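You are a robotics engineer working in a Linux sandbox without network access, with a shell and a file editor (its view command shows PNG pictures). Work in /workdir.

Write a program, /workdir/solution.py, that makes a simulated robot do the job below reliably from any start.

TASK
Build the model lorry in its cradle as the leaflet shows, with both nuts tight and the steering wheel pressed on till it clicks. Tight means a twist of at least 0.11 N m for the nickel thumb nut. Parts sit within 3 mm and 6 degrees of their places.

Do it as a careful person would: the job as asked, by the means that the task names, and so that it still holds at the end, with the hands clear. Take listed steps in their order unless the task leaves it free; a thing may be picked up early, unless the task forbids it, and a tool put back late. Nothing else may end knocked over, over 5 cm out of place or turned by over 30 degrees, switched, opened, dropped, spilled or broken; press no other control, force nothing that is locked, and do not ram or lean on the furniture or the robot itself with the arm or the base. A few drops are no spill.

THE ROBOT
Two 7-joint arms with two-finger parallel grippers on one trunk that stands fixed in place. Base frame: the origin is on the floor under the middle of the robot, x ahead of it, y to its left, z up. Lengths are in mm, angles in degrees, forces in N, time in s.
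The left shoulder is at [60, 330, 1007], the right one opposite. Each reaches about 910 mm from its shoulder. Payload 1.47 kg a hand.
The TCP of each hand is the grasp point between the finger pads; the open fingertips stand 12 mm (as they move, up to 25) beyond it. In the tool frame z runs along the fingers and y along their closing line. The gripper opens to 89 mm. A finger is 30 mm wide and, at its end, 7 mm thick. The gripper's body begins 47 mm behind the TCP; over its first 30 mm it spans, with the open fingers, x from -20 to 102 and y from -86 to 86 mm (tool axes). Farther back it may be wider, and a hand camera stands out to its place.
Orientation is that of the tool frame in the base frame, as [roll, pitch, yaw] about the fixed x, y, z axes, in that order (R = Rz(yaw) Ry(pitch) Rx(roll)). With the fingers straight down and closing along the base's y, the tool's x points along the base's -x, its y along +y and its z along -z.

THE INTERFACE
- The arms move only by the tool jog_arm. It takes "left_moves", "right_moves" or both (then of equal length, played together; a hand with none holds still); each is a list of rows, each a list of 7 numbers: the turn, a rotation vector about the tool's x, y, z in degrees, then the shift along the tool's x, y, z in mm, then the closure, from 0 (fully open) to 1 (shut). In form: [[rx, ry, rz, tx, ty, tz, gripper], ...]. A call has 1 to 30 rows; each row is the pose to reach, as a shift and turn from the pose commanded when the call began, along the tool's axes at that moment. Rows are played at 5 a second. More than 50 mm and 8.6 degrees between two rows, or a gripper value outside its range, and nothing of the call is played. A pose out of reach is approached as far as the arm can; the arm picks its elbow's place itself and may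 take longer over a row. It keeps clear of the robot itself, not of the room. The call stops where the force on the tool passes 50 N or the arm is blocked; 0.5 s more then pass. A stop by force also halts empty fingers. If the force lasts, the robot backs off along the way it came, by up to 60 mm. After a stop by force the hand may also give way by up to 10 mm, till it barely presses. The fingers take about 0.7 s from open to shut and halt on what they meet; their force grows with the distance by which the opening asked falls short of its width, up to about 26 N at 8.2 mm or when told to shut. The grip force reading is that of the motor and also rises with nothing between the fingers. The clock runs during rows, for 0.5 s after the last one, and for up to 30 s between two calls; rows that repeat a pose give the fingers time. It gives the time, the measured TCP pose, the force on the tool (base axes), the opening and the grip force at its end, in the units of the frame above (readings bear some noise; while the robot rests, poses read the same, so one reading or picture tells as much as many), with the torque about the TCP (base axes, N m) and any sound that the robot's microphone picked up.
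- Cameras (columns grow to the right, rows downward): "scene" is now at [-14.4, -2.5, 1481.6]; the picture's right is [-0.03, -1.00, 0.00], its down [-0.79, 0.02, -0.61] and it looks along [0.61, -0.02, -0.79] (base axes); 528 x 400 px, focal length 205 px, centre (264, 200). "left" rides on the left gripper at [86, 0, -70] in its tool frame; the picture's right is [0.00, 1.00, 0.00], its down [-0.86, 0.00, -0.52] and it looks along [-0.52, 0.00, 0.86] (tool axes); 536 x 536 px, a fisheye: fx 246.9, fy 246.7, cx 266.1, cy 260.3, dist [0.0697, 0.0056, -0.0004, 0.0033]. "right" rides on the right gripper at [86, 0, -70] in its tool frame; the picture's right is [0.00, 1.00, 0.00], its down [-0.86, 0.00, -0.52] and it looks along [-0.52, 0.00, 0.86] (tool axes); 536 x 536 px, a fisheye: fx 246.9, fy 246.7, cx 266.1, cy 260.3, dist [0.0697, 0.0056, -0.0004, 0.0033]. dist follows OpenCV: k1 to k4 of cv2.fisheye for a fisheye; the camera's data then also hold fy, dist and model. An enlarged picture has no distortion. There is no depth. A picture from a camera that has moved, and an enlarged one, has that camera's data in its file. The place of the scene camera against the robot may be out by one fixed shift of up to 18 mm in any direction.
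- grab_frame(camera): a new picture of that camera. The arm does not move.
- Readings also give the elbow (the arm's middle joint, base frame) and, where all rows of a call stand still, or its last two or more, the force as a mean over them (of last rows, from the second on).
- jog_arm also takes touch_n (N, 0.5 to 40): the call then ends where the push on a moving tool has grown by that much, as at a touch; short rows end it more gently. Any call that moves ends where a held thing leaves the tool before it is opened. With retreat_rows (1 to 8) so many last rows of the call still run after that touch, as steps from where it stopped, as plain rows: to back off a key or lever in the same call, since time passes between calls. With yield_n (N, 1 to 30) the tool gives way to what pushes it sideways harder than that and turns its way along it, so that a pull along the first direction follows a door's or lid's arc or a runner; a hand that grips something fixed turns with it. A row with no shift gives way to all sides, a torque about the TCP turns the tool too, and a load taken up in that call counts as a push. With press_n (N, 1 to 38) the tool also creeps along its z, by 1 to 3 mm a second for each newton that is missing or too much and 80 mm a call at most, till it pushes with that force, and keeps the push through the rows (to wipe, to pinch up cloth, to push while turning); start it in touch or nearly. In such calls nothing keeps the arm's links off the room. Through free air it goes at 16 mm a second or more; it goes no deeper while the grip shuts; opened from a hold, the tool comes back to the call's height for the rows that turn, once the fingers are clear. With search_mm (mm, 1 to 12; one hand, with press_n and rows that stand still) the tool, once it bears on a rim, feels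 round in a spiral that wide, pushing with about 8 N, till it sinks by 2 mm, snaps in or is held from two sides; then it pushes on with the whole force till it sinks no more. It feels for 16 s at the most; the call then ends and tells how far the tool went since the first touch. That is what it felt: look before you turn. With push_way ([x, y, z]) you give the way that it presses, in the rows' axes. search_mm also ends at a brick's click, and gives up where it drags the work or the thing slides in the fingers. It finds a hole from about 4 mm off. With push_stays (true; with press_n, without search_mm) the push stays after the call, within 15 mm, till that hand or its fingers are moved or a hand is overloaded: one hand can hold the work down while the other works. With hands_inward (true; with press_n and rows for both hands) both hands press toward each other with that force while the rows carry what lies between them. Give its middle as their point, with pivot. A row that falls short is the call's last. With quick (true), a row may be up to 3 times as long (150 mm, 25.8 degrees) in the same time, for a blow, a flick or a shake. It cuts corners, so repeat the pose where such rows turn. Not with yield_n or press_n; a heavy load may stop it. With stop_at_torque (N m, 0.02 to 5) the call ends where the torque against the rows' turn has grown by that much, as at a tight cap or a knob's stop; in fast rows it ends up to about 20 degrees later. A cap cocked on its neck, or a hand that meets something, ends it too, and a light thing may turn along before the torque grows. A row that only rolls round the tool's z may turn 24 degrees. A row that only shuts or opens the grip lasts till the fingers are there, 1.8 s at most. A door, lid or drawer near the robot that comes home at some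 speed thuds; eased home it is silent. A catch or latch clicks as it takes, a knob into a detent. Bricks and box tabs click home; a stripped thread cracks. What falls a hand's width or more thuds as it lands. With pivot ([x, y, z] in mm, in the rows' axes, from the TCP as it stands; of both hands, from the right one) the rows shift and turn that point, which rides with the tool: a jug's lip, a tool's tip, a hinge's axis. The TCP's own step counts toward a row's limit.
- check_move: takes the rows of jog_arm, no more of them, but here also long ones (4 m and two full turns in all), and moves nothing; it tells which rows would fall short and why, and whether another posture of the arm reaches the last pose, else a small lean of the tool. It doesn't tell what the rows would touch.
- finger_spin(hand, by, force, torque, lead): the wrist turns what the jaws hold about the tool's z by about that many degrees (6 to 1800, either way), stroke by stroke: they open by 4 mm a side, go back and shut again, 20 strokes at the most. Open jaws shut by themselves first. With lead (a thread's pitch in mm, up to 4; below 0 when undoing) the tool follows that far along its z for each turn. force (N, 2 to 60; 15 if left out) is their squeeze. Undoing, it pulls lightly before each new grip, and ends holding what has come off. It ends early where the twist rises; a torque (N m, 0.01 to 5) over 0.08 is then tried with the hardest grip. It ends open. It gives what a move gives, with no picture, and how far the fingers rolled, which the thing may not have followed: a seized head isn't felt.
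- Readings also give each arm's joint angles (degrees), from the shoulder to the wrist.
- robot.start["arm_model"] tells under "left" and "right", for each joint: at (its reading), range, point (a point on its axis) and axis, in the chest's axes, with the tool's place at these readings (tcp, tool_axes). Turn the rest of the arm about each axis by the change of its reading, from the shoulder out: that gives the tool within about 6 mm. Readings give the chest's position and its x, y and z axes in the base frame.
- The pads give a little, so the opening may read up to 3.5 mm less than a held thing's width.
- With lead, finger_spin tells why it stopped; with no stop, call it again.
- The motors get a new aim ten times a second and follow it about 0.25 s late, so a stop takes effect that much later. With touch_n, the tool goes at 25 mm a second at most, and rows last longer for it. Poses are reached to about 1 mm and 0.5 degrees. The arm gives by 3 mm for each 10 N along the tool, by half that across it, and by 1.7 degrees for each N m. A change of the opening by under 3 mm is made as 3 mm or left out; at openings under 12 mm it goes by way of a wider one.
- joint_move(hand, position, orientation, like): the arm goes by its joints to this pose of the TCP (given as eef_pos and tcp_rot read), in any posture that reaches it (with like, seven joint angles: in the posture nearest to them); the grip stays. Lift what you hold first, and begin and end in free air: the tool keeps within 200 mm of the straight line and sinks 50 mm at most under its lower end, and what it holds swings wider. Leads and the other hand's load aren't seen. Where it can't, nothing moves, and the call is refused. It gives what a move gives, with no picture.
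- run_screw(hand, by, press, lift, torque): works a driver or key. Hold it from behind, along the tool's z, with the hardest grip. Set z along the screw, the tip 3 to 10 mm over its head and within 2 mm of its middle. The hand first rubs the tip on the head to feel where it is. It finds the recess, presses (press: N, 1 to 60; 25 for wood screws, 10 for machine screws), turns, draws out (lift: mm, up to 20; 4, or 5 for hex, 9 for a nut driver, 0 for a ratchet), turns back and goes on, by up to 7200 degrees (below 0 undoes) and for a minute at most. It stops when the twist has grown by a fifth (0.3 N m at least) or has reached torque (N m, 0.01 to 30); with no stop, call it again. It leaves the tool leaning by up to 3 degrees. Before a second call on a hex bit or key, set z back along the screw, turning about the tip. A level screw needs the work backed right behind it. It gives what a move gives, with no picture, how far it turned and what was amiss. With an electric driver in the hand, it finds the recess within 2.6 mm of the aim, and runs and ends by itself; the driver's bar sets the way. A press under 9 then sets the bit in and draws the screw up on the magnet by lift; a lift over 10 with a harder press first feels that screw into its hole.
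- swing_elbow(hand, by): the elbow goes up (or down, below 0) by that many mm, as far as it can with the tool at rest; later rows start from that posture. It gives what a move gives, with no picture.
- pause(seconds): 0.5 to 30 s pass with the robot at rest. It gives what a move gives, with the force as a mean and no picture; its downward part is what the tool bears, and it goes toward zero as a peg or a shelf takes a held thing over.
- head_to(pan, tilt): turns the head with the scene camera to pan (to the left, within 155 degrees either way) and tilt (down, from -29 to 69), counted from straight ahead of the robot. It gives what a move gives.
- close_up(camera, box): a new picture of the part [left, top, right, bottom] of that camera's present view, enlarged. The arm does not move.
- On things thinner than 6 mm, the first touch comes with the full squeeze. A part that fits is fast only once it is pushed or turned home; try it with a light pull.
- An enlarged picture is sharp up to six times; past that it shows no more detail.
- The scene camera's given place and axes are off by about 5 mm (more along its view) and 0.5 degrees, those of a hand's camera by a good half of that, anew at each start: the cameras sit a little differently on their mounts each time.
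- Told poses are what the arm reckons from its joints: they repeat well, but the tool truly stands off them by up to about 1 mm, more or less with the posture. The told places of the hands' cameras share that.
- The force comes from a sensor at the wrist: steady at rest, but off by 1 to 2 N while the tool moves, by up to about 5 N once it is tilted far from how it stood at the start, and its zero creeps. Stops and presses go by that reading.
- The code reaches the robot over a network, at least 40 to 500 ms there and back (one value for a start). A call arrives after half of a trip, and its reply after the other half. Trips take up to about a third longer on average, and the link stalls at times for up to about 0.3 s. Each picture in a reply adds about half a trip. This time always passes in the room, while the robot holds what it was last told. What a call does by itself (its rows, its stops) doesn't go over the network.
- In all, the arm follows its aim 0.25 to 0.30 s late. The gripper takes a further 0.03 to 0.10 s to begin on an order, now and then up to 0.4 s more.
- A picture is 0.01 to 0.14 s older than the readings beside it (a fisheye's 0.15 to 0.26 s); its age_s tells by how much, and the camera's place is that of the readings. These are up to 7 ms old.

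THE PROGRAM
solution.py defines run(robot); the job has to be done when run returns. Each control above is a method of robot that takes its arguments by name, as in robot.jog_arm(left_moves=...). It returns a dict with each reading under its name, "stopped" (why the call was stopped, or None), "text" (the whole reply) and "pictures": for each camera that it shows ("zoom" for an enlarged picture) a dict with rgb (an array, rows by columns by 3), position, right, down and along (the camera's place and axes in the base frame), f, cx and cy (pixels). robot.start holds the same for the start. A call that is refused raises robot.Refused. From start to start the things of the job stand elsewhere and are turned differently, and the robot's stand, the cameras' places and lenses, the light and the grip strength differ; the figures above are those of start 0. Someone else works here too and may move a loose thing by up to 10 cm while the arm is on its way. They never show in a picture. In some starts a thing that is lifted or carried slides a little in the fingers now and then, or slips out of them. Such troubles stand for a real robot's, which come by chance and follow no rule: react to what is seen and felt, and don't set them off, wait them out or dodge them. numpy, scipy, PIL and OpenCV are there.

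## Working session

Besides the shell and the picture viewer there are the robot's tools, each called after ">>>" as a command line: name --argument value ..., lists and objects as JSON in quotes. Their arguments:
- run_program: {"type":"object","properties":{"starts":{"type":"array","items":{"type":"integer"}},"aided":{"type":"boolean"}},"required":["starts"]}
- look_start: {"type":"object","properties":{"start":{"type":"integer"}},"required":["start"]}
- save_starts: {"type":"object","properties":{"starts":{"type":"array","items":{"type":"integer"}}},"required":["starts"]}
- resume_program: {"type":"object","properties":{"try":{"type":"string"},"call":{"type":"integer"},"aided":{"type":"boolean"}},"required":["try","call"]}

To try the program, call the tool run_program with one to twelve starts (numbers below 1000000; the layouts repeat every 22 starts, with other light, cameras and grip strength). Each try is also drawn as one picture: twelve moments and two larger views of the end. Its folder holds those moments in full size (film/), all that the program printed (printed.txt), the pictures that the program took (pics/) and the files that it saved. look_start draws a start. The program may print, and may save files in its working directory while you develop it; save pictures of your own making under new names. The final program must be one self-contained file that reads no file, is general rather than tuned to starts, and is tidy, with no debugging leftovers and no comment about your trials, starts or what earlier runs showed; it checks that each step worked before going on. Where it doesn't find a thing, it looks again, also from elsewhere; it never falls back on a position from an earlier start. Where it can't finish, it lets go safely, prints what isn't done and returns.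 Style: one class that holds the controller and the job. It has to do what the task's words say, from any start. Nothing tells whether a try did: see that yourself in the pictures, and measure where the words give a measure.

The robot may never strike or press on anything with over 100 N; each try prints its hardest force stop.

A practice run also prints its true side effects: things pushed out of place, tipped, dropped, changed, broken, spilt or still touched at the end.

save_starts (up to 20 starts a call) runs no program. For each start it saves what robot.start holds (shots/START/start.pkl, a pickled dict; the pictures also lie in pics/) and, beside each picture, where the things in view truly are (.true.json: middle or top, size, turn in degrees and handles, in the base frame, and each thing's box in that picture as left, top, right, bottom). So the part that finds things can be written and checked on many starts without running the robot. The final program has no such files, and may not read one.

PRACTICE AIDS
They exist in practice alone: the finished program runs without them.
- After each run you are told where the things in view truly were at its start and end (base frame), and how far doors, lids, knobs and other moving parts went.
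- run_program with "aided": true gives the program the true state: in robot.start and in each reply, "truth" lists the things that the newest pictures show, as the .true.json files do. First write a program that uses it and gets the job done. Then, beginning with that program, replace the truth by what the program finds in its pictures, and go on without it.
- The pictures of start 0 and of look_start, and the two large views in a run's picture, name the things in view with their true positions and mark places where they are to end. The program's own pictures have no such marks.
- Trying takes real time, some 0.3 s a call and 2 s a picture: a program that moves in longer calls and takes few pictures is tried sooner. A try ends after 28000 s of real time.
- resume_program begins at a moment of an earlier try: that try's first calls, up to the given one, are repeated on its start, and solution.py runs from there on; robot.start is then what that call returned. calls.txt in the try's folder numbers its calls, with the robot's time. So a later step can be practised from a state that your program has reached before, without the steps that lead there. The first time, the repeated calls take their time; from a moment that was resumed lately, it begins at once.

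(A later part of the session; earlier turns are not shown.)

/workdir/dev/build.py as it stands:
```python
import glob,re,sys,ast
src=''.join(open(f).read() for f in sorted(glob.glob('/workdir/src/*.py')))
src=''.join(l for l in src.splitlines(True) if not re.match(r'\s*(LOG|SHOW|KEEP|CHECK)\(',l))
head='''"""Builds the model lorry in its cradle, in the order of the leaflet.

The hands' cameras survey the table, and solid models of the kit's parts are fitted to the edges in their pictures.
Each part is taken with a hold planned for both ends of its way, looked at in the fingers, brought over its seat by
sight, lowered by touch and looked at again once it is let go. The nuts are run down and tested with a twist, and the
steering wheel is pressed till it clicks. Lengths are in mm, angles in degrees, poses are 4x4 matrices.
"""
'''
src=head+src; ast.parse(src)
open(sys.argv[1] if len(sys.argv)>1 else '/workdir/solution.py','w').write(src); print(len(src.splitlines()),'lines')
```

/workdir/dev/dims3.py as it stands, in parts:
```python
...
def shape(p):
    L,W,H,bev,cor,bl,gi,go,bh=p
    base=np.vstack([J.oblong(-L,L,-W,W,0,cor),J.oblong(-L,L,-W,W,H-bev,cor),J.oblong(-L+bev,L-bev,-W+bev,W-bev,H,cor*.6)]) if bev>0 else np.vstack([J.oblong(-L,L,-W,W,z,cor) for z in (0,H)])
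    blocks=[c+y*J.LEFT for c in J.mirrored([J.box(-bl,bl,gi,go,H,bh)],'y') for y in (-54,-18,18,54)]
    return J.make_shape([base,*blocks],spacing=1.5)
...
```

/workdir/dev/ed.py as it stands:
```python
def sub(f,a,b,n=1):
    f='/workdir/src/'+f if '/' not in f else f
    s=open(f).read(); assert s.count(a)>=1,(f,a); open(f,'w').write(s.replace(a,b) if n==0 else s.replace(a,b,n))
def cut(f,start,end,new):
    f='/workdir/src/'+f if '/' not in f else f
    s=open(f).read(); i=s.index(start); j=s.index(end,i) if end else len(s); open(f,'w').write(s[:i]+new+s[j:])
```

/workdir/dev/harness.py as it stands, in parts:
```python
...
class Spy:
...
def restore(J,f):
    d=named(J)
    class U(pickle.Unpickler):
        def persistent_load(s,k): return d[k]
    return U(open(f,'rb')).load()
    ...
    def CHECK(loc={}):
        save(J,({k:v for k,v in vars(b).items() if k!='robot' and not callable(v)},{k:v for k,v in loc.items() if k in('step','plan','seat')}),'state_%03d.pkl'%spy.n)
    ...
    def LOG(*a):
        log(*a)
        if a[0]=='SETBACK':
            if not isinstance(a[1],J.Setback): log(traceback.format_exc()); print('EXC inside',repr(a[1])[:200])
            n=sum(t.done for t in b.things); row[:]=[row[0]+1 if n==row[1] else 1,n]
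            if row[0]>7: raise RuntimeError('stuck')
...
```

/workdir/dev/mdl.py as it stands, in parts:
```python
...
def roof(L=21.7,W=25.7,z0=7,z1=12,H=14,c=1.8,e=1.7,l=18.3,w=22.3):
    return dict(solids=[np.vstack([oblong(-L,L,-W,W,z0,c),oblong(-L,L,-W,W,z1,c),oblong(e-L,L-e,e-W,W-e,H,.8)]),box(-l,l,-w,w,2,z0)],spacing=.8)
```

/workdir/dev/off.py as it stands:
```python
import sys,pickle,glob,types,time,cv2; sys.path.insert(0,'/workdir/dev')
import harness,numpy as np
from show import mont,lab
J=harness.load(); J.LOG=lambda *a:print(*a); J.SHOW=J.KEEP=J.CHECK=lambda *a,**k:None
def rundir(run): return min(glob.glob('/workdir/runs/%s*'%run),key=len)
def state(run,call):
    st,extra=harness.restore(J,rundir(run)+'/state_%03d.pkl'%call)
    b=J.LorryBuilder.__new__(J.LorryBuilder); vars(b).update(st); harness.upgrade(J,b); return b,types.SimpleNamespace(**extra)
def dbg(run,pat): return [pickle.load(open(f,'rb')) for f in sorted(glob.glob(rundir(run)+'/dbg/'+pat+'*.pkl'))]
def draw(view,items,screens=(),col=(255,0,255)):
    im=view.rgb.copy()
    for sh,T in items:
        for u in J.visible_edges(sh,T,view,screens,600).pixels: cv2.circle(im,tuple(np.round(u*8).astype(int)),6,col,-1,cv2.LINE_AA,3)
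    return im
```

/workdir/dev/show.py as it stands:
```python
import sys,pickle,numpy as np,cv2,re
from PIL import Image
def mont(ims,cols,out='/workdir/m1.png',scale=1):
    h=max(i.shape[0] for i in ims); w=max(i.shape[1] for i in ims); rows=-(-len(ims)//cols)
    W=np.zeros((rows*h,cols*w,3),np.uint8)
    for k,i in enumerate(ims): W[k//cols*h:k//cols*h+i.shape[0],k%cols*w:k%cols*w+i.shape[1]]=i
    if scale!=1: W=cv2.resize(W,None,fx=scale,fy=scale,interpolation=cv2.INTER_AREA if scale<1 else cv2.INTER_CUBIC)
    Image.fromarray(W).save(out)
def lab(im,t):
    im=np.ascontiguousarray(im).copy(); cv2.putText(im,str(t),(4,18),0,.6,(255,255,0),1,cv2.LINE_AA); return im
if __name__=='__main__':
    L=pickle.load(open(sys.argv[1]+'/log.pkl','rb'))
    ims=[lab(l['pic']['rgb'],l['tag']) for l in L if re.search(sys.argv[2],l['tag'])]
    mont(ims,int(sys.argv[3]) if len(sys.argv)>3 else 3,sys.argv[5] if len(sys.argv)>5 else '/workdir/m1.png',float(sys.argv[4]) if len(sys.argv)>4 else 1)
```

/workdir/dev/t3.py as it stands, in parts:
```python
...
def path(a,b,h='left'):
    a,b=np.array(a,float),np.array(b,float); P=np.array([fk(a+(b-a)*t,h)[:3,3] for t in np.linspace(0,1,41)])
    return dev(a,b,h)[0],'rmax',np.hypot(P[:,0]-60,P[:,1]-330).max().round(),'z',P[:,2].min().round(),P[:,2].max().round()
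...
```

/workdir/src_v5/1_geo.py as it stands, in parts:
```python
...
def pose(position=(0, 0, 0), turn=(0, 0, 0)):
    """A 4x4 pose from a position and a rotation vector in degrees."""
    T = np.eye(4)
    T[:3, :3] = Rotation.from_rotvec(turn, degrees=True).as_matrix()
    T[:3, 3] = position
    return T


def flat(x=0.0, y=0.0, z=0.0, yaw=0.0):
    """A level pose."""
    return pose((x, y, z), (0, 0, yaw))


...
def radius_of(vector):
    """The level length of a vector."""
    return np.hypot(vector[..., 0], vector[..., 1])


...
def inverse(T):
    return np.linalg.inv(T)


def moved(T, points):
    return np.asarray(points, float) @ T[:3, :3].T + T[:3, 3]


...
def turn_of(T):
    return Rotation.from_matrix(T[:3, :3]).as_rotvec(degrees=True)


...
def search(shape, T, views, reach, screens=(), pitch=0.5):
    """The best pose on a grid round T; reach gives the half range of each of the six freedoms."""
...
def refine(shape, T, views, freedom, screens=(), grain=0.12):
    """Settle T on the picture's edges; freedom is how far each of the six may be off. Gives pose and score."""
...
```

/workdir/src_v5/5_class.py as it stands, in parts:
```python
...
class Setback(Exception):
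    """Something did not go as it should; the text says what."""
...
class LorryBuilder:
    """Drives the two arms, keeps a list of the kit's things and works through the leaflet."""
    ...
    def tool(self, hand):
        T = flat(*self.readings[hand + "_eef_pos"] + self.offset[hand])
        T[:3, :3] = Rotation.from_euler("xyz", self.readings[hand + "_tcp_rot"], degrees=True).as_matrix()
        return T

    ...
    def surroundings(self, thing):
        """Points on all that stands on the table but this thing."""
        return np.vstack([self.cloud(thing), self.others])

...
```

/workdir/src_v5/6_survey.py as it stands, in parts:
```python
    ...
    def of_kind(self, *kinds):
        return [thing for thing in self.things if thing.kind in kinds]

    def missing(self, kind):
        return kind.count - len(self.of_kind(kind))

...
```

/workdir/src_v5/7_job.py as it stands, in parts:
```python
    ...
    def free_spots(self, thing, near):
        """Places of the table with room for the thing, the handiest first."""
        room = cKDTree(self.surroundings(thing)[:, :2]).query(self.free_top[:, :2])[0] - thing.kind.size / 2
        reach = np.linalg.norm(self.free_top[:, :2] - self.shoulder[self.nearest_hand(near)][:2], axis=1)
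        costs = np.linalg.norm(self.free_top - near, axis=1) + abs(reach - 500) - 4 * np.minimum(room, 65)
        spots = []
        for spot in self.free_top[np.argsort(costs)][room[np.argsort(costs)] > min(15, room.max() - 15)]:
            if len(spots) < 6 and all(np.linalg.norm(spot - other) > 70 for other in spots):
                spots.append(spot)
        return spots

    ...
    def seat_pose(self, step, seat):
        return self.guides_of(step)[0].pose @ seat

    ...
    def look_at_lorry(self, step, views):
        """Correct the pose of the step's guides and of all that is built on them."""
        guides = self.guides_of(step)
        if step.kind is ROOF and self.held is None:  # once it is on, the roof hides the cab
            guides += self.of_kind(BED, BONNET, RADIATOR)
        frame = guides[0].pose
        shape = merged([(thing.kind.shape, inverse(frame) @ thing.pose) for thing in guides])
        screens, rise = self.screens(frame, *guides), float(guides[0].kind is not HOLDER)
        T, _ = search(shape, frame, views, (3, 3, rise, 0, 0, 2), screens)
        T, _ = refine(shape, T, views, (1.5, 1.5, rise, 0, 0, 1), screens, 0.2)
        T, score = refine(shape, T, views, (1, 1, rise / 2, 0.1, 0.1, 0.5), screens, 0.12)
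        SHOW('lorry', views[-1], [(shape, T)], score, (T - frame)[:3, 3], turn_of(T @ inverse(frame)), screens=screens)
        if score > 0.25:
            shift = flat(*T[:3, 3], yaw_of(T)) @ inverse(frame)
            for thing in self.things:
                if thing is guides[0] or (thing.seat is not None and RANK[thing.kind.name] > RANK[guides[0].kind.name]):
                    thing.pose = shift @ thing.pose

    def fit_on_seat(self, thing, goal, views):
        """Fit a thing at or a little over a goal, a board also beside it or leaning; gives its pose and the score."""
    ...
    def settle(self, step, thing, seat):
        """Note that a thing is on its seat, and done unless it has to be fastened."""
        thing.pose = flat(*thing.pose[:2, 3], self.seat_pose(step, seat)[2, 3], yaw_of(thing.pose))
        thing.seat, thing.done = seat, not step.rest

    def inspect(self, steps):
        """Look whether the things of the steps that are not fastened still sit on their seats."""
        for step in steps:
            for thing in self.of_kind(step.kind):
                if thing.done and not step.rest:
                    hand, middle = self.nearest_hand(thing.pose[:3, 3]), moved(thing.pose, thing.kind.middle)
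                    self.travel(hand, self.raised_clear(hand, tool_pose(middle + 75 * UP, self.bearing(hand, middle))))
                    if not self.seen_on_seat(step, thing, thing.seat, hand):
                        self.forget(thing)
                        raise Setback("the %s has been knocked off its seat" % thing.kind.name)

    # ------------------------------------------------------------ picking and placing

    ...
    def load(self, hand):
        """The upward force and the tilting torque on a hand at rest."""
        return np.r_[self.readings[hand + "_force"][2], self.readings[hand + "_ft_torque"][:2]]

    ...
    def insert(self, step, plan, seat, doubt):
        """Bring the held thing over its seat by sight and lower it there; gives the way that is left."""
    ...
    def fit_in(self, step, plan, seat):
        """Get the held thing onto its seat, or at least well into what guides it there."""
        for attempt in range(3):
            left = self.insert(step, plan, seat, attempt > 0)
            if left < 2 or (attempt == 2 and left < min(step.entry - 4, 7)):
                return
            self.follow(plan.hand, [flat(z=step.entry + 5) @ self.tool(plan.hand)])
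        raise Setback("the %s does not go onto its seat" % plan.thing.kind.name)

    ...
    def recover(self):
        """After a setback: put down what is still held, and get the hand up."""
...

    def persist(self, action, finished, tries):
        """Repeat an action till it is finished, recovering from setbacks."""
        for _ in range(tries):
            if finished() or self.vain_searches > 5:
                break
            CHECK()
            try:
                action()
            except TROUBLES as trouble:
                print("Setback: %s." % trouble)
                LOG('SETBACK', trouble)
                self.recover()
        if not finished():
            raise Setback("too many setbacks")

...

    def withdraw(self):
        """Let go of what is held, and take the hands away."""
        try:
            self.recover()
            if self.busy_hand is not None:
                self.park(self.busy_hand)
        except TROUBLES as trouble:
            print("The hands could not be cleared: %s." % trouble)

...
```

View /workdir/m1.png

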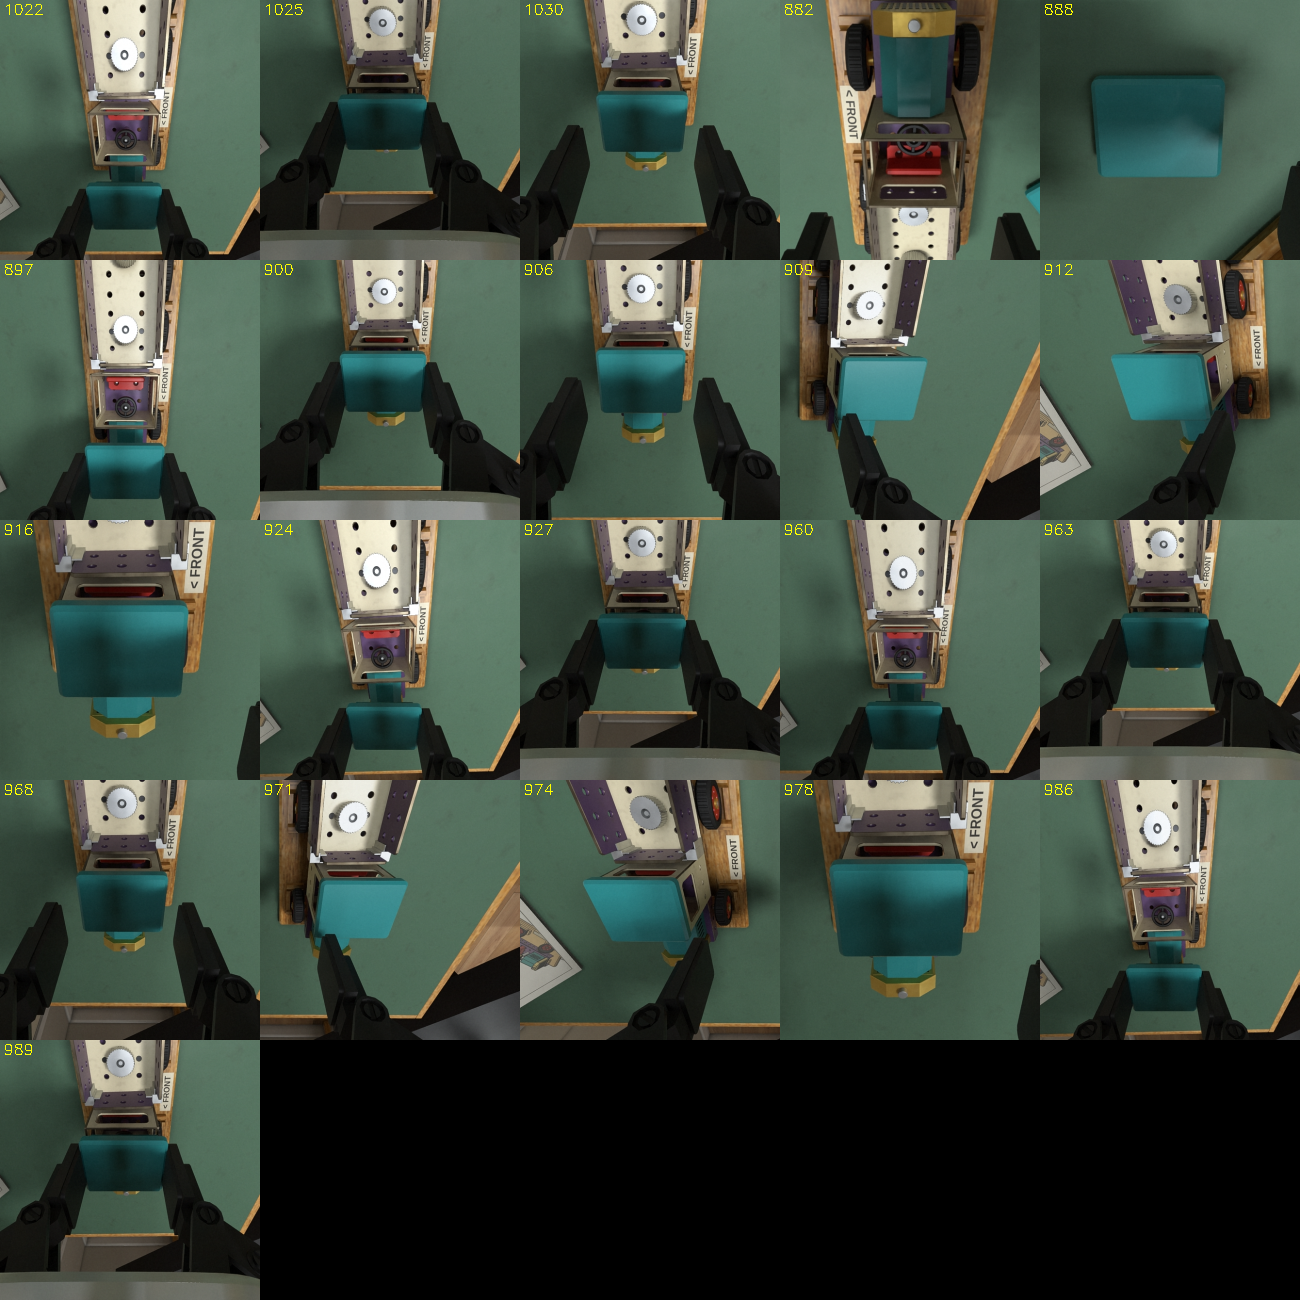

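```bash
cd /workdir; awk '/^1(4[0-9]|5[0-9]|6[0-2]) /{p=1} /^163 /{p=0} p' runs/070_start328/log.txt | cut -c1-175 | grep -av "^1[0-9][0-9] .*close" | head -50; echo; grep -a "   lorry\|^grasp\|^down\|sits\|^plan" runs/070_start323/log.txt | cut -c1-90 | awk '/^plan/{printf "\n%s %s:", $2,$3; next} /lorry/{printf " L%s",$0; next} /^down/{printf " DOWN %s",$2}' | sed -E 's/L +lorry ([0-9.]+) \[ *[-0-9.]+ +[-0-9.]+ +([-0-9.]+) *\] \[[^]]*\]/\2/g' | grep -v ":$"
```

```text
140 273/291 jog_a r 2  [531.0, -75.3, 789.0] [179.9, -0.5, 0.1] w 3.8 F [1.3, 1.3, -0.4] [-98, -48, 118, 110, 52, 56, -5]  
side (0, -1) 3.3
141 274/292 jog_a r 5 {'touch_n': 2} [531.1, -75.3, 788.9] [179.8, -0.4, 0.1] w 3.8 F [0.7, 0.8, 0.6] [-98, -48, 118, 110, 52, 56, -5] stopped in row 3 (right hand): the force
142 275/294 jog_a r 3  [531.2, -75.2, 788.8] [179.8, -0.3, 0.1] w 3.8 F [0.4, 0.7, 2.4] [-98, -48, 118, 109, 52, 56, -5]  
step 3.0 2.6 [-0.04  0.05]
143 276/295 jog_a r 3  [531.3, -75.1, 788.6] [179.9, -0.1, 0.1] w 3.8 F [0.2, 0.4, 4.7] [-98, -48, 118, 109, 52, 56, -5]  
step 2.8 4.9 [-0.02  0.16]
144 277/296 jog_a r 2  [531.1, -73.5, 789.3] [179.8, -0.5, 0.1] w 3.8 F [0.6, 0.3, -0.6] [-98, -48, 118, 109, 52, 56, -5]  
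side (0, 1) 2.8
145 278/297 jog_a r 5 {'touch_n': 2} [531.0, -73.6, 788.7] [179.8, -0.4, 0.1] w 3.8 F [0.3, 0.1, 0.1] [-98, -48, 118, 109, 52, 56, -5] stopped in row 3 (right hand): the force
146 278/299 jog_a r 3  [531.0, -73.6, 788.5] [179.8, -0.3, 0.1] w 3.8 F [0.5, 0.2, 2.4] [-98, -48, 118, 109, 52, 56, -5]  
step 2.7 2.6 [-0.05  0.1 ]
147 279/300 jog_a r 3  [531.1, -73.6, 788.4] [179.9, -0.1, 0.1] w 3.8 F [-0.1, 0.0, 4.7] [-98, -48, 118, 109, 52, 57, -5]  
step 2.6 4.9 [-0.05  0.16]
148 280/301 jog_a r 2  [530.7, -74.5, 789.3] [179.9, -0.7, 0.1] w 3.8 F [2.9, 1.6, -0.9] [-97, -48, 118, 110, 52, 56, -5]  
side (-1, -1) 2.6
149 281/303 jog_a r 5 {'touch_n': 2} [530.8, -74.9, 789.0] [179.9, -0.6, 0.1] w 3.8 F [1.0, 0.6, 0.6] [-98, -48, 118, 110, 52, 56, -5] stopped in row 4 (right hand): the force
150 281/304 jog_a r 3  [530.9, -75.0, 788.9] [179.9, -0.5, 0.1] w 3.8 F [0.6, 0.3, 2.6] [-98, -48, 118, 110, 52, 56, -5]  
step 3.1 2.8 [-0.04  0.05]
151 282/306 jog_a r 3  [531.1, -74.9, 788.6] [-180.0, -0.3, 0.0] w 3.8 F [0.0, 0.1, 4.5] [-98, -48, 118, 110, 52, 56, -5]  
step 2.8 4.7 [-0.03  0.14]
152 283/307 jog_a r 2  [532.2, -74.1, 789.2] [179.9, -0.4, 0.1] w 3.8 F [-1.3, 0.4, -1.0] [-98, -48, 118, 109, 52, 56, -5]  
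side (1, 0) 2.8
153 284/308 jog_a r 5 {'touch_n': 2} [532.2, -74.1, 789.1] [179.9, -0.6, 0.1] w 3.8 F [-0.8, 0.3, -0.5] [-98, -48, 118, 109, 52, 56, -5] stopped in row 4 (right hand): the for
154 285/310 jog_a r 3  [532.2, -74.1, 789.0] [179.9, -0.5, 0.1] w 3.8 F [0.0, 0.4, 2.2] [-98, -48, 118, 109, 52, 56, -5]  
step 3.2 2.4 [-0.06  0.07]
155 287/311 jog_a r 3  [532.3, -74.1, 788.8] [180.0, -0.4, 0.1] w 3.8 F [-0.6, 0.2, 4.2] [-98, -48, 118, 109, 52, 56, -5]  
step 3.0 4.4 [-0.08  0.12]
156 288/312 jog_a r 2  [530.9, -73.5, 789.2] [179.8, -0.8, 0.1] w 3.8 F [1.7, -0.9, -0.5] [-97, -48, 118, 110, 52, 56, -5]  
side (-1, 1) 3.0
157 288/314 jog_a r 5 {'touch_n': 2} [530.8, -73.0, 789.1] [179.9, -0.6, 0.1] w 3.8 F [0.6, -0.2, 0.0] [-97, -48, 118, 110, 52, 56, -5] stopped in row 3 (right hand): the forc
158 289/315 jog_a r 3  [530.9, -73.0, 788.9] [179.9, -0.5, 0.1] w 3.8 F [0.5, -0.1, 2.6] [-98, -48, 118, 109, 52, 56, -5]  
step 3.1 2.8 [0.   0.07]
159 290/316 jog_a r 3  [530.9, -73.0, 789.0] [180.0, -0.6, 0.1] w 3.8 F [1.4, 0.1, 4.0] [-98, -48, 118, 110, 52, 56, -5]  
step 3.2 4.2 [-0.05  0.06]
down 3.2 [0.54 1.54 3.46]
160 291/318 jog_a r 2  [530.2, -73.0, 798.4] [179.9, -0.6, 0.1] w 3.8 F [0.3, 0.3, -0.2] [-97, -48, 116, 110, 51, 57, -4]  
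161 292/319 jog_a r 4  [530.7, -73.4, 829.1] [179.9, -0.6, 0.1] w 3.8 F [-0.3, 0.2, -0.5] [-95, -45, 113, 109, 48, 60, -3]  
162 293/322 jog_a r 8  [485.6, -74.8, 829.2] [179.9, -0.7, 0.1] w 3.8 F [-0.2, 0.3, -0.6] [-84, -41, 108, 119, 48, 56, -2]  
   truth in hand [-0.26  0.21 20.37] tilt 1
   kept 0.55
   hand wheel set [0.55] [-0.13 -0.02  0.08] [-0.   -0.15  0.  ]
   lorry 0.71 [-0.03  0.28  0.11] [-0.02  0.01 -0.  ]
error [44.86  0.16] [ 0.01 -0.08  0.02]
164 296/323 jog_a r 2  [485.7, -74.8, 829.2] [179.9, -0.7, 0.1] w 3.8 F [0.0, 0.2, -0.5] [-84, -41, 108, 119, 48, 56, -2]  
165 297/326 jog_a r 9  [530.2, -74.4, 797.5] [179.9, -0.6, 0.1] w 3.8 F [0.2, 0.0, -0.1] [-96, -48, 116, 110, 52, 57, -4]  
   truth in hand [-0.72 -0.03 19.3 ] tilt 1
   kept 0.51
   hand wheel set [0.51] [-0.12  0.05  0.1 ] [ 0.   -0.12 -0.  ]
   lorry 0.63 [ 0.04 -0.19 -0.32] [-0.03  0.06  0.01]


wheel set: -1.65 -0.09 DOWN 0.7 -0.46
wheel set: 0.54 -0.39 DOWN 0.9 -0.06
wheel set: 0.3 -0.16 DOWN 1.5 -0.13
chassis ('left',: 0.85 -0.02 DOWN 0.1 -0.51
load bed: 0.39 -0.63 DOWN 0.4 -0.34
nut ('right',: -0.05 -0.02 DOWN 0.6 -0.21 0.19 0.06
nut ('right',: 1.88 0.06 DOWN -0.9 -0.28 0.69 -0.1 0.01
end board: -0.37 0.66 DOWN -0.5 -1.23 0.49
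end board: 0.28 0.39 DOWN 0.3 -1.18 0.91
side board: -0.32 0.18 DOWN 0.2 -0.4 0.32
side board: -0.04 0.29 DOWN 0.4 -0.46 0.29
seat ('left',: -0.06 -0.16 DOWN 1.4 0.28
bonnet ('left',: -0.42
bonnet ('left',: 1.98 -0.26 DOWN 0.4 0.77
radiator ('left',: -1.2 -0.55 DOWN 0.8 -0.67
steering wheel: 1.39 -0.39 DOWN 0.9 -0.57 -0.05 0.03
cab ('right',: 2.13 -0.14 DOWN 0.3 0.37
roof ('right',: -0.71 0.16 DOWN 0.4 0.12
```

```bash
cd /workdir; grep -n "^def seen_from" -A6 src/*.py; cat > /tmp/d.py <<'E'
import sys,os,re; sys.path.insert(0,'/workdir/dev')
from off import *
from multiprocessing import Pool
def num(f): return int(re.findall(r'(\d+)[^/]*$',f)[0])
def one(d):
    out=[]
    fs=sorted(glob.glob(d+'/state_*.pkl'),key=num)
    st,_=harness.restore(J,fs[1]); ref=st['cradle'].pose
    hs=sorted(glob.glob(d+'/dbg/*hand_wheel_set.pkl'),key=num)
    for a,b in zip(hs,hs[1:]):
        if num(b)-num(a)!=3: continue
        views=[]
        for f in (a,b):
            v,Ts=pickle.load(open(f,'rb')); v.pose=v.tool@v.pose; v.screens=[(s,v.tool@T) for s,T in v.screens]+[(J.WHEEL_SET.shape,v.tool@Ts[0])]; views.append(v)
        if np.linalg.norm(views[0].tool[:3,3]-views[1].tool[:3,3])<30: continue
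        row=[]
        for rise in (1,0):
            T=ref
            for vs in (views[:1],views):
                T,_=J.search(J.CRADLE.shape,T,vs,(3,3,rise,0,0,2),[])
                T,_=J.refine(J.CRADLE.shape,T,vs,(1.5,1.5,rise,0,0,1),[],.2)
                T,s=J.refine(J.CRADLE.shape,T,vs,(1,1,rise/2,.1,.1,.5),[],.12)
            p=J.moved(J.inverse(ref),views[1].tool[:3,3])*(1,1,0)
            e=J.moved(T,p)-J.moved(ref,p); R=views[1].tool[:3,:3]
            row+=[e@R[:,0],e@R[:,1],e[2],s]
        out.append(row); break
    return d,out,ref[2,3]
ds=sorted(glob.glob('/workdir/runs/069*')+glob.glob('/workdir/runs/07[02]*')+glob.glob('/workdir/runs/063*'))
A=[]
with Pool(2) as p:
    for d,o,z in p.imap(one,ds):
        for r in o: print(d[14:],'%.1f'%z,np.round(r,2)); A.append(r)
A=np.array(A); print(A.mean(0),A.std(0))
E
time python3 /tmp/d.py
```

```text
src/1_geo.py:107:def seen_from(view, frame):
src/1_geo.py-108-    """The same view with its camera given in another frame."""
src/1_geo.py-109-    screens = [(shape, inverse(frame) @ T) for shape, T in view.screens]
src/1_geo.py-110-    return SimpleNamespace(**{**vars(view), "pose": inverse(frame) @ view.pose, "screens": screens})
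src/1_geo.py-111-
src/1_geo.py-112-
src/1_geo.py-113-# ---------------------------------------------------------------- shapes
063_start204 740.1 [-0.23 -1.7  -0.07  0.5  -0.23 -1.7  -0.05  0.49]
063_start211 740.1 [-0.3   0.29  0.02  0.67 -0.3   0.29  0.02  0.67]
063_start212 739.7 [-0.08 -0.13 -0.35  0.6  -0.05 -0.06 -0.07  0.59]
063_start213 739.6 [ 0.34 -0.35 -0.21  0.62  0.36 -0.34 -0.09  0.61]
063_start214 739.8 [-0.1   2.28 -0.89  0.5  -0.03  2.48 -0.2   0.45]
063_start215 738.5 [1.37 0.61 0.55 0.55 1.32 0.56 0.17 0.51]
063_start216 739.8 [-1.06 -0.17 -0.32  0.62 -1.03 -0.15 -0.17  0.62]
063_start217 739.2 [-0.75  0.13  0.14  0.56 -0.77  0.13  0.05  0.55]
063_start218 740.6 [ 0.43  1.27 -1.43  0.53  0.75  1.59 -0.25  0.41]
063_start219 739.3 [0.18 0.31 0.07 0.55 0.16 0.31 0.05 0.55]
063_start220 739.1 [1.24 0.62 0.22 0.62 1.22 0.61 0.09 0.6 ]
063_start221 739.8 [ 0.23  0.27 -0.66  0.62  0.32  0.4  -0.19  0.56]
069_start310 739.9 [-0.8  -0.07 -0.6   0.67 -0.71  0.04 -0.21  0.63]
069_start311 739.1 [0.07 0.08 0.45 0.6  0.02 0.02 0.13 0.57]
069_start312 739.7 [-0.29 -0.06 -0.19  0.61 -0.27 -0.05 -0.07  0.61]
069_start313 740.3 [-0.07 -0.07 -0.68  0.54  0.07  0.17 -0.17  0.49]
069_start314 739.8 [0.62 0.99 0.18 0.56 0.57 0.98 0.03 0.56]
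069_start315 739.7 [-0.32  0.07 -0.16  0.59 -0.31  0.08 -0.11  0.59]
069_start5006 740.2 [-0.97 -0.06 -0.66  0.63 -0.85  0.07 -0.21  0.6 ]
069_start5008 739.8 [-0.23 -0.12 -0.47  0.6  -0.16 -0.04 -0.11  0.57]
070_start314 739.9 [ 0.45  0.92 -0.27  0.59  0.52  0.95 -0.06  0.57]
070_start320 740.2 [-0.31 -1.12 -0.26  0.53 -0.29 -1.1  -0.16  0.53]
070_start321 740.3 [ 0.06 -0.05 -0.48  0.61  0.1  -0.01 -0.16  0.59]
070_start322 740.2 [-0.21 -0.23 -0.62  0.66 -0.07 -0.08 -0.12  0.6 ]
070_start323 740.7 [ 0.08  0.32 -1.8   0.56  0.61  0.87 -0.1   0.37]
070_start324 740.2 [-0.63 -0.06 -0.79  0.62 -0.43  0.06 -0.21  0.54]
070_start325 737.5 [ 1.75 -0.47  2.81  0.54 -0.09 -1.11  0.06  0.34]
070_start326 740.0 [ 0.03 -1.28 -0.61  0.53  0.12 -1.12 -0.16  0.51]
070_start327 740.9 [-0.54 -1.38 -1.75  0.61 -0.05 -0.94 -0.24  0.44]
070_start328 740.8 [ 0.59  0.97 -1.45  0.68  0.93  1.29 -0.29  0.5 ]
072_start6001 740.1 [-0.13  0.11 -0.83  0.54 -0.04  0.2  -0.24  0.47]
072_start6003 740.1 [-1.26  0.01 -0.71  0.65 -1.14  0.13 -0.21  0.6 ]
072_start6004 740.0 [-0.81 -0.46 -0.46  0.56 -0.75 -0.37 -0.11  0.53]
072_start6008 740.1 [ 0.52  0.05 -0.44  0.6   0.57  0.11 -0.2   0.59]
072_start6011 740.0 [-0.38  0.11 -0.45  0.65 -0.28  0.23 -0.11  0.61]
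[-0.04  0.05 -0.38  0.59 -0.01  0.13 -0.11  0.54] [0.65 0.74 0.77 0.05 0.58 0.78 0.11 0.07]
real	0m15.373s
user	0m28.998s
sys	0m0.711s
```

```bash
cd /workdir; grep -n "LOOSE" src/*.py | head; python3 - <<'E'
import sys; sys.path.insert(0,'/workdir/dev')
from ed import *
f='src/7_job.py'
sub(f,'''        """Correct the pose of the step's guides and of all that is built on them."""''','''        """Correct the pose of the step's guides, and with them that of all that is built."""''')
sub(f,'''                if thing is guides[0] or (thing.seat is not None and RANK[thing.kind.name] > RANK[guides[0].kind.name]):
''','''                if thing is guides[0] or (thing.seat is not None and guides[0].kind is not HOLDER):
''')
sub(f,'''                        raise Setback("the %s has been knocked off its seat" % thing.kind.name)
''','''                        raise Setback("the %s has been knocked off its seat" % thing.kind.name)
                    self.settle(step, thing, thing.seat)
''')
sub(f,'''left < min(step.entry - 4, 7)):''','''left < np.clip(step.entry - 4, 4, 7)):''')
sub(f,'''        """Places of the table with room for the thing, the handiest first."""
        room = cKDTree(self.surroundings(thing)[:, :2]).query(self.free_top[:, :2])[0] - thing.kind.size / 2
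''','''        """Places of the table with room for the thing, from others and from the edge; the handiest first."""
        edges = ConvexHull(self.free_top[:, :2]).equations
        inside = 20 - (self.free_top[:, :2] @ edges[:, :2].T + edges[:, 2]).max(axis=1)
        gaps = cKDTree(self.surroundings(thing)[:, :2]).query(self.free_top[:, :2])[0]
        room = np.minimum(gaps, inside) - thing.kind.size / 2
''')
cut(f,'''    def persist(self''','''    def withdraw(self''','''    def attempt(self, action, *arguments):
        """Do something; after a setback, recover."""
        try:
            action(*arguments)
        except TROUBLES as trouble:
            print("Setback: %s." % trouble)
            LOG('SETBACK', trouble)
            self.recover()

    def persist(self, action, finished, tries):
        """Attempt an action again and again till it is finished."""
        for _ in range(tries):
            if finished() or self.vain_searches > 5:
                break
            CHECK()
            self.attempt(action)
        if not finished():
            raise Setback("too many setbacks")

    def build(self):
        self.persist(self.survey, lambda: len(self.free_top), 3)
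        for kind in LOOSE:  # a thing that is not listed might be knocked over
            for _ in range(self.missing(kind)):
                self.attempt(self.look_for, kind)
        for number, step in enumerate(LEAFLET, 1):
            self.persist(self.advance, lambda: not any(map(self.undone, LEAFLET[:number])), 8 * len(step.seats) + 16)

''')
E
tail -45 src/7_job.py | head -32
cat > /tmp/e.py <<'E'
import sys,os,re; sys.path.insert(0,'/workdir/dev')
from off import *
from multiprocessing import Pool
J.LOG=lambda *a:None
def num(f): return int(re.findall(r'(\d+)[^/]*$',f)[0])
NOM={'chassis':22,'load bed':45,'seat':45,'bonnet':45,'radiator':45,'cab':39}
def one(d):
    ps=sorted(glob.glob(d+'/dbg/*placed_roof.pkl'),key=num)
    if not ps: return d,None
    n=num(ps[0]); f=max((f for f in glob.glob(d+'/state_*.pkl') if num(f)<n),key=num); row=[]
    for variant in (0,1):
        st,ex=harness.restore(J,f); b=J.LorryBuilder.__new__(J.LorryBuilder); vars(b).update(st)
        if 'seat' not in ex: return d,None
        v,Ts=pickle.load(open(ps[0],'rb')); roof=b.held; b.held=None; step=J.LEAFLET[-1]
        cab=b.of_kind(J.CAB)[0]; roof.pose=Ts[0]
        if variant:
            for t in b.things:
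                if t.kind.name in NOM: t.pose=J.flat(z=cab.pose[2,3]-39+NOM[t.kind.name]-t.pose[2,3])@t.pose
        b.look_at_lorry(step,[v]); goal=b.seat_pose(step,ex['seat']); T,s=b.fit_on_seat(roof,goal,[v]); k=roof.kind
        error=min(J.inverse(goal)@T@k.alike,key=lambda o:np.linalg.norm(J.turn_of(o))); sh=J.moved(error,k.shape.corners)-k.shape.corners
        row+=[J.radius_of(sh.mean(0)),sh[:,2].max()]
    return d,row
ds=sorted(glob.glob('/workdir/runs/069*')+glob.glob('/workdir/runs/07[02]*')+glob.glob('/workdir/runs/06[23]*'))
with Pool(2) as p: R=[(d,r) for d,r in p.imap(one,ds) if r]
A=np.array([r for _,r in R]); print(len(A),A.mean(0),A.std(0),A.max(0),A.min(0))
for d,r in R:
    if max(r)>1.3 or min(r)<-1.3: print(d[14:],np.round(r,1))
E
time python3 /tmp/e.py
```

```text
src/2_parts.py:178:LOOSE = (HOLDER, WHEEL_SET, CHASSIS, BED, NUT, SEAT, BONNET, RADIATOR, STEERING_WHEEL, CAB, ROOF)
src/6_survey.py:133:        for thing in self.unlisted(thing for view in views for thing in sightings(view, LOOSE, self.level)):
        except TROUBLES as trouble:
            print("Setback: %s." % trouble)
            LOG('SETBACK', trouble)
            self.recover()

    def persist(self, action, finished, tries):
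        """Attempt an action again and again till it is finished."""
        for _ in range(tries):
            if finished() or self.vain_searches > 5:
                break
            CHECK()
            self.attempt(action)
        if not finished():
            raise Setback("too many setbacks")

    def build(self):
        self.persist(self.survey, lambda: len(self.free_top), 3)
        for kind in LOOSE:  # a thing that is not listed might be knocked over
            for _ in range(self.missing(kind)):
                self.attempt(self.look_for, kind)
        for number, step in enumerate(LEAFLET, 1):
            self.persist(self.advance, lambda: not any(map(self.undone, LEAFLET[:number])), 8 * len(step.seats) + 16)

    def withdraw(self):
        """Let go of what is held, and take the hands away."""
        try:
            self.recover()
            if self.busy_hand is not None:
                self.park(self.busy_hand)
        except TROUBLES as trouble:
            print("The hands could not be cleared: %s." % trouble)

44 [1.   0.26 1.01 0.13] [0.57 0.85 0.55 0.75] [2.33 2.01 2.73 2.01] [ 0.06 -2.22  0.16 -1.39]
062_start203 [ 2.3  0.8  1.9 -0.1]
063_start204 [1.8 1.8 2.  0.3]
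063_start211 [1.1 2.  1.1 2. ]
063_start214 [1.8 1.3 1.8 0.8]
063_start215 [2.1 1.8 1.4 1.8]
063_start219 [ 1.5 -0.4  1.6 -0. ]
063_start220 [ 0.5  1.2  2.7 -0.6]
069_start310 [0.8 0.8 1.4 0.8]
069_start312 [ 1.7 -1.3  1.1  0.3]
069_start5006 [0.4 1.4 0.4 1.1]
070_start320 [ 1.3 -0.   1.4  0.7]
070_start321 [1.4 0.8 1.5 0. ]
070_start322 [ 2.   0.6  1.5 -0.6]
070_start325 [ 2.  -2.2  2.   0.1]
070_start327 [ 1.5  1.   1.3 -0.4]
072_start6004 [ 1.2 -0.7  1.1 -1.4]
072_start6011 [ 1.6 -1.1  1.3  0.5]
real	0m18.769s
user	0m35.747s
sys	0m0.930s
```

```bash
cd /workdir; sed -e 's/for variant in (0,1)/for variant in (1,2)/; s/b.look_at_lorry(step,\[v\]);/variant==2 or b.look_at_lorry(step,[v]);/' /tmp/e.py > /tmp/e2.py; python3 /tmp/e2.py; grep -ah "sits" runs/069*/log.txt runs/070*/log.txt runs/072*/log.txt runs/063*/log.txt -B1 | awk '/placed/{k=$2} /sits/&&k!=""{for(i=1;i<=NF;i++){if($i=="aside")a=$(i+1); if($i=="rise")r=$(i+1)}; n[k]++; sa[k]+=a; if(a>1.6)ba[k]++; if(r>1.4)br[k]++; k=""} END{for(k in n) print k,n[k],sa[k]/n[k],ba[k]+0,br[k]+0}'
```

```text
44 [1.01 0.13 0.88 0.16] [0.55 0.75 0.58 0.4 ] [2.73 2.01 2.64 1.24] [ 0.16 -1.39  0.05 -0.84]
062_start202 [0.9 0.6 2.6 0. ]
062_start203 [ 1.9 -0.1  1.7 -0.1]
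062_start205 [1.  0.7 1.8 0.1]
063_start204 [2.  0.3 0.2 1.2]
063_start211 [ 1.1  2.   0.1 -0.2]
063_start214 [1.8 0.8 0.5 1. ]
063_start215 [1.4 1.8 0.7 0.3]
063_start219 [ 1.6 -0.   1.3  0.3]
063_start220 [ 2.7 -0.6  0.1 -0.1]
069_start310 [1.4 0.8 0.4 0.2]
069_start312 [ 1.1  0.3  2.  -0.2]
070_start314 [ 1.2 -0.4  1.4 -0.6]
070_start320 [ 1.4  0.7  0.8 -0.1]
070_start321 [1.5 0.  0.7 0.2]
070_start322 [ 1.5 -0.6  2.3  0. ]
070_start325 [2.  0.1 2.  0.6]
070_start327 [ 1.3 -0.4  0.5  0.7]
072_start6004 [ 1.1 -1.4  0.9  0.3]
072_start6011 [ 1.3  0.5  1.2 -0.8]
side 148 0.706757 14 13
end 160 0.509375 4 3
cab 37 0.654054 0 0
nut 143 0.717483 9 7
wheel 119 0.835294 0 0
load 42 0.47381 0 0
seat 44 0.515909 3 4
steering 33 0.539394 0 0
roof 34 1.02647 6 3
chassis 35 0.602857 0 0
radiator 34 0.397059 0 0
bonnet 37 0.418919 0 0
```

```bash
cd /workdir; ls; python3 dev/build.py /tmp/x.py; wc -l /tmp/x.py; cat dev/wrap.sh; cat solution.py | head -50
```

```text
dev
m1.png
m2.png
pics
runs
shots
solution.py
src
src_v1
src_v2
src_v3
src_v4
src_v5
start0
2421 lines
2421 /tmp/x.py
#!/bin/bash
# usage: [DROP=p] wrap.sh [RUN CALL]
if [ -n "$1" ]; then A=",'$1',$2"; fi
printf "import sys; sys.path.insert(0,'/workdir/dev')\nimport harness\ndef run(robot): harness.main(robot$A,drop=${DROP:-0})\n" > /workdir/solution.py
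import sys; sys.path.insert(0,'/workdir/dev')
import harness
def run(robot): harness.main(robot,drop=0)
```

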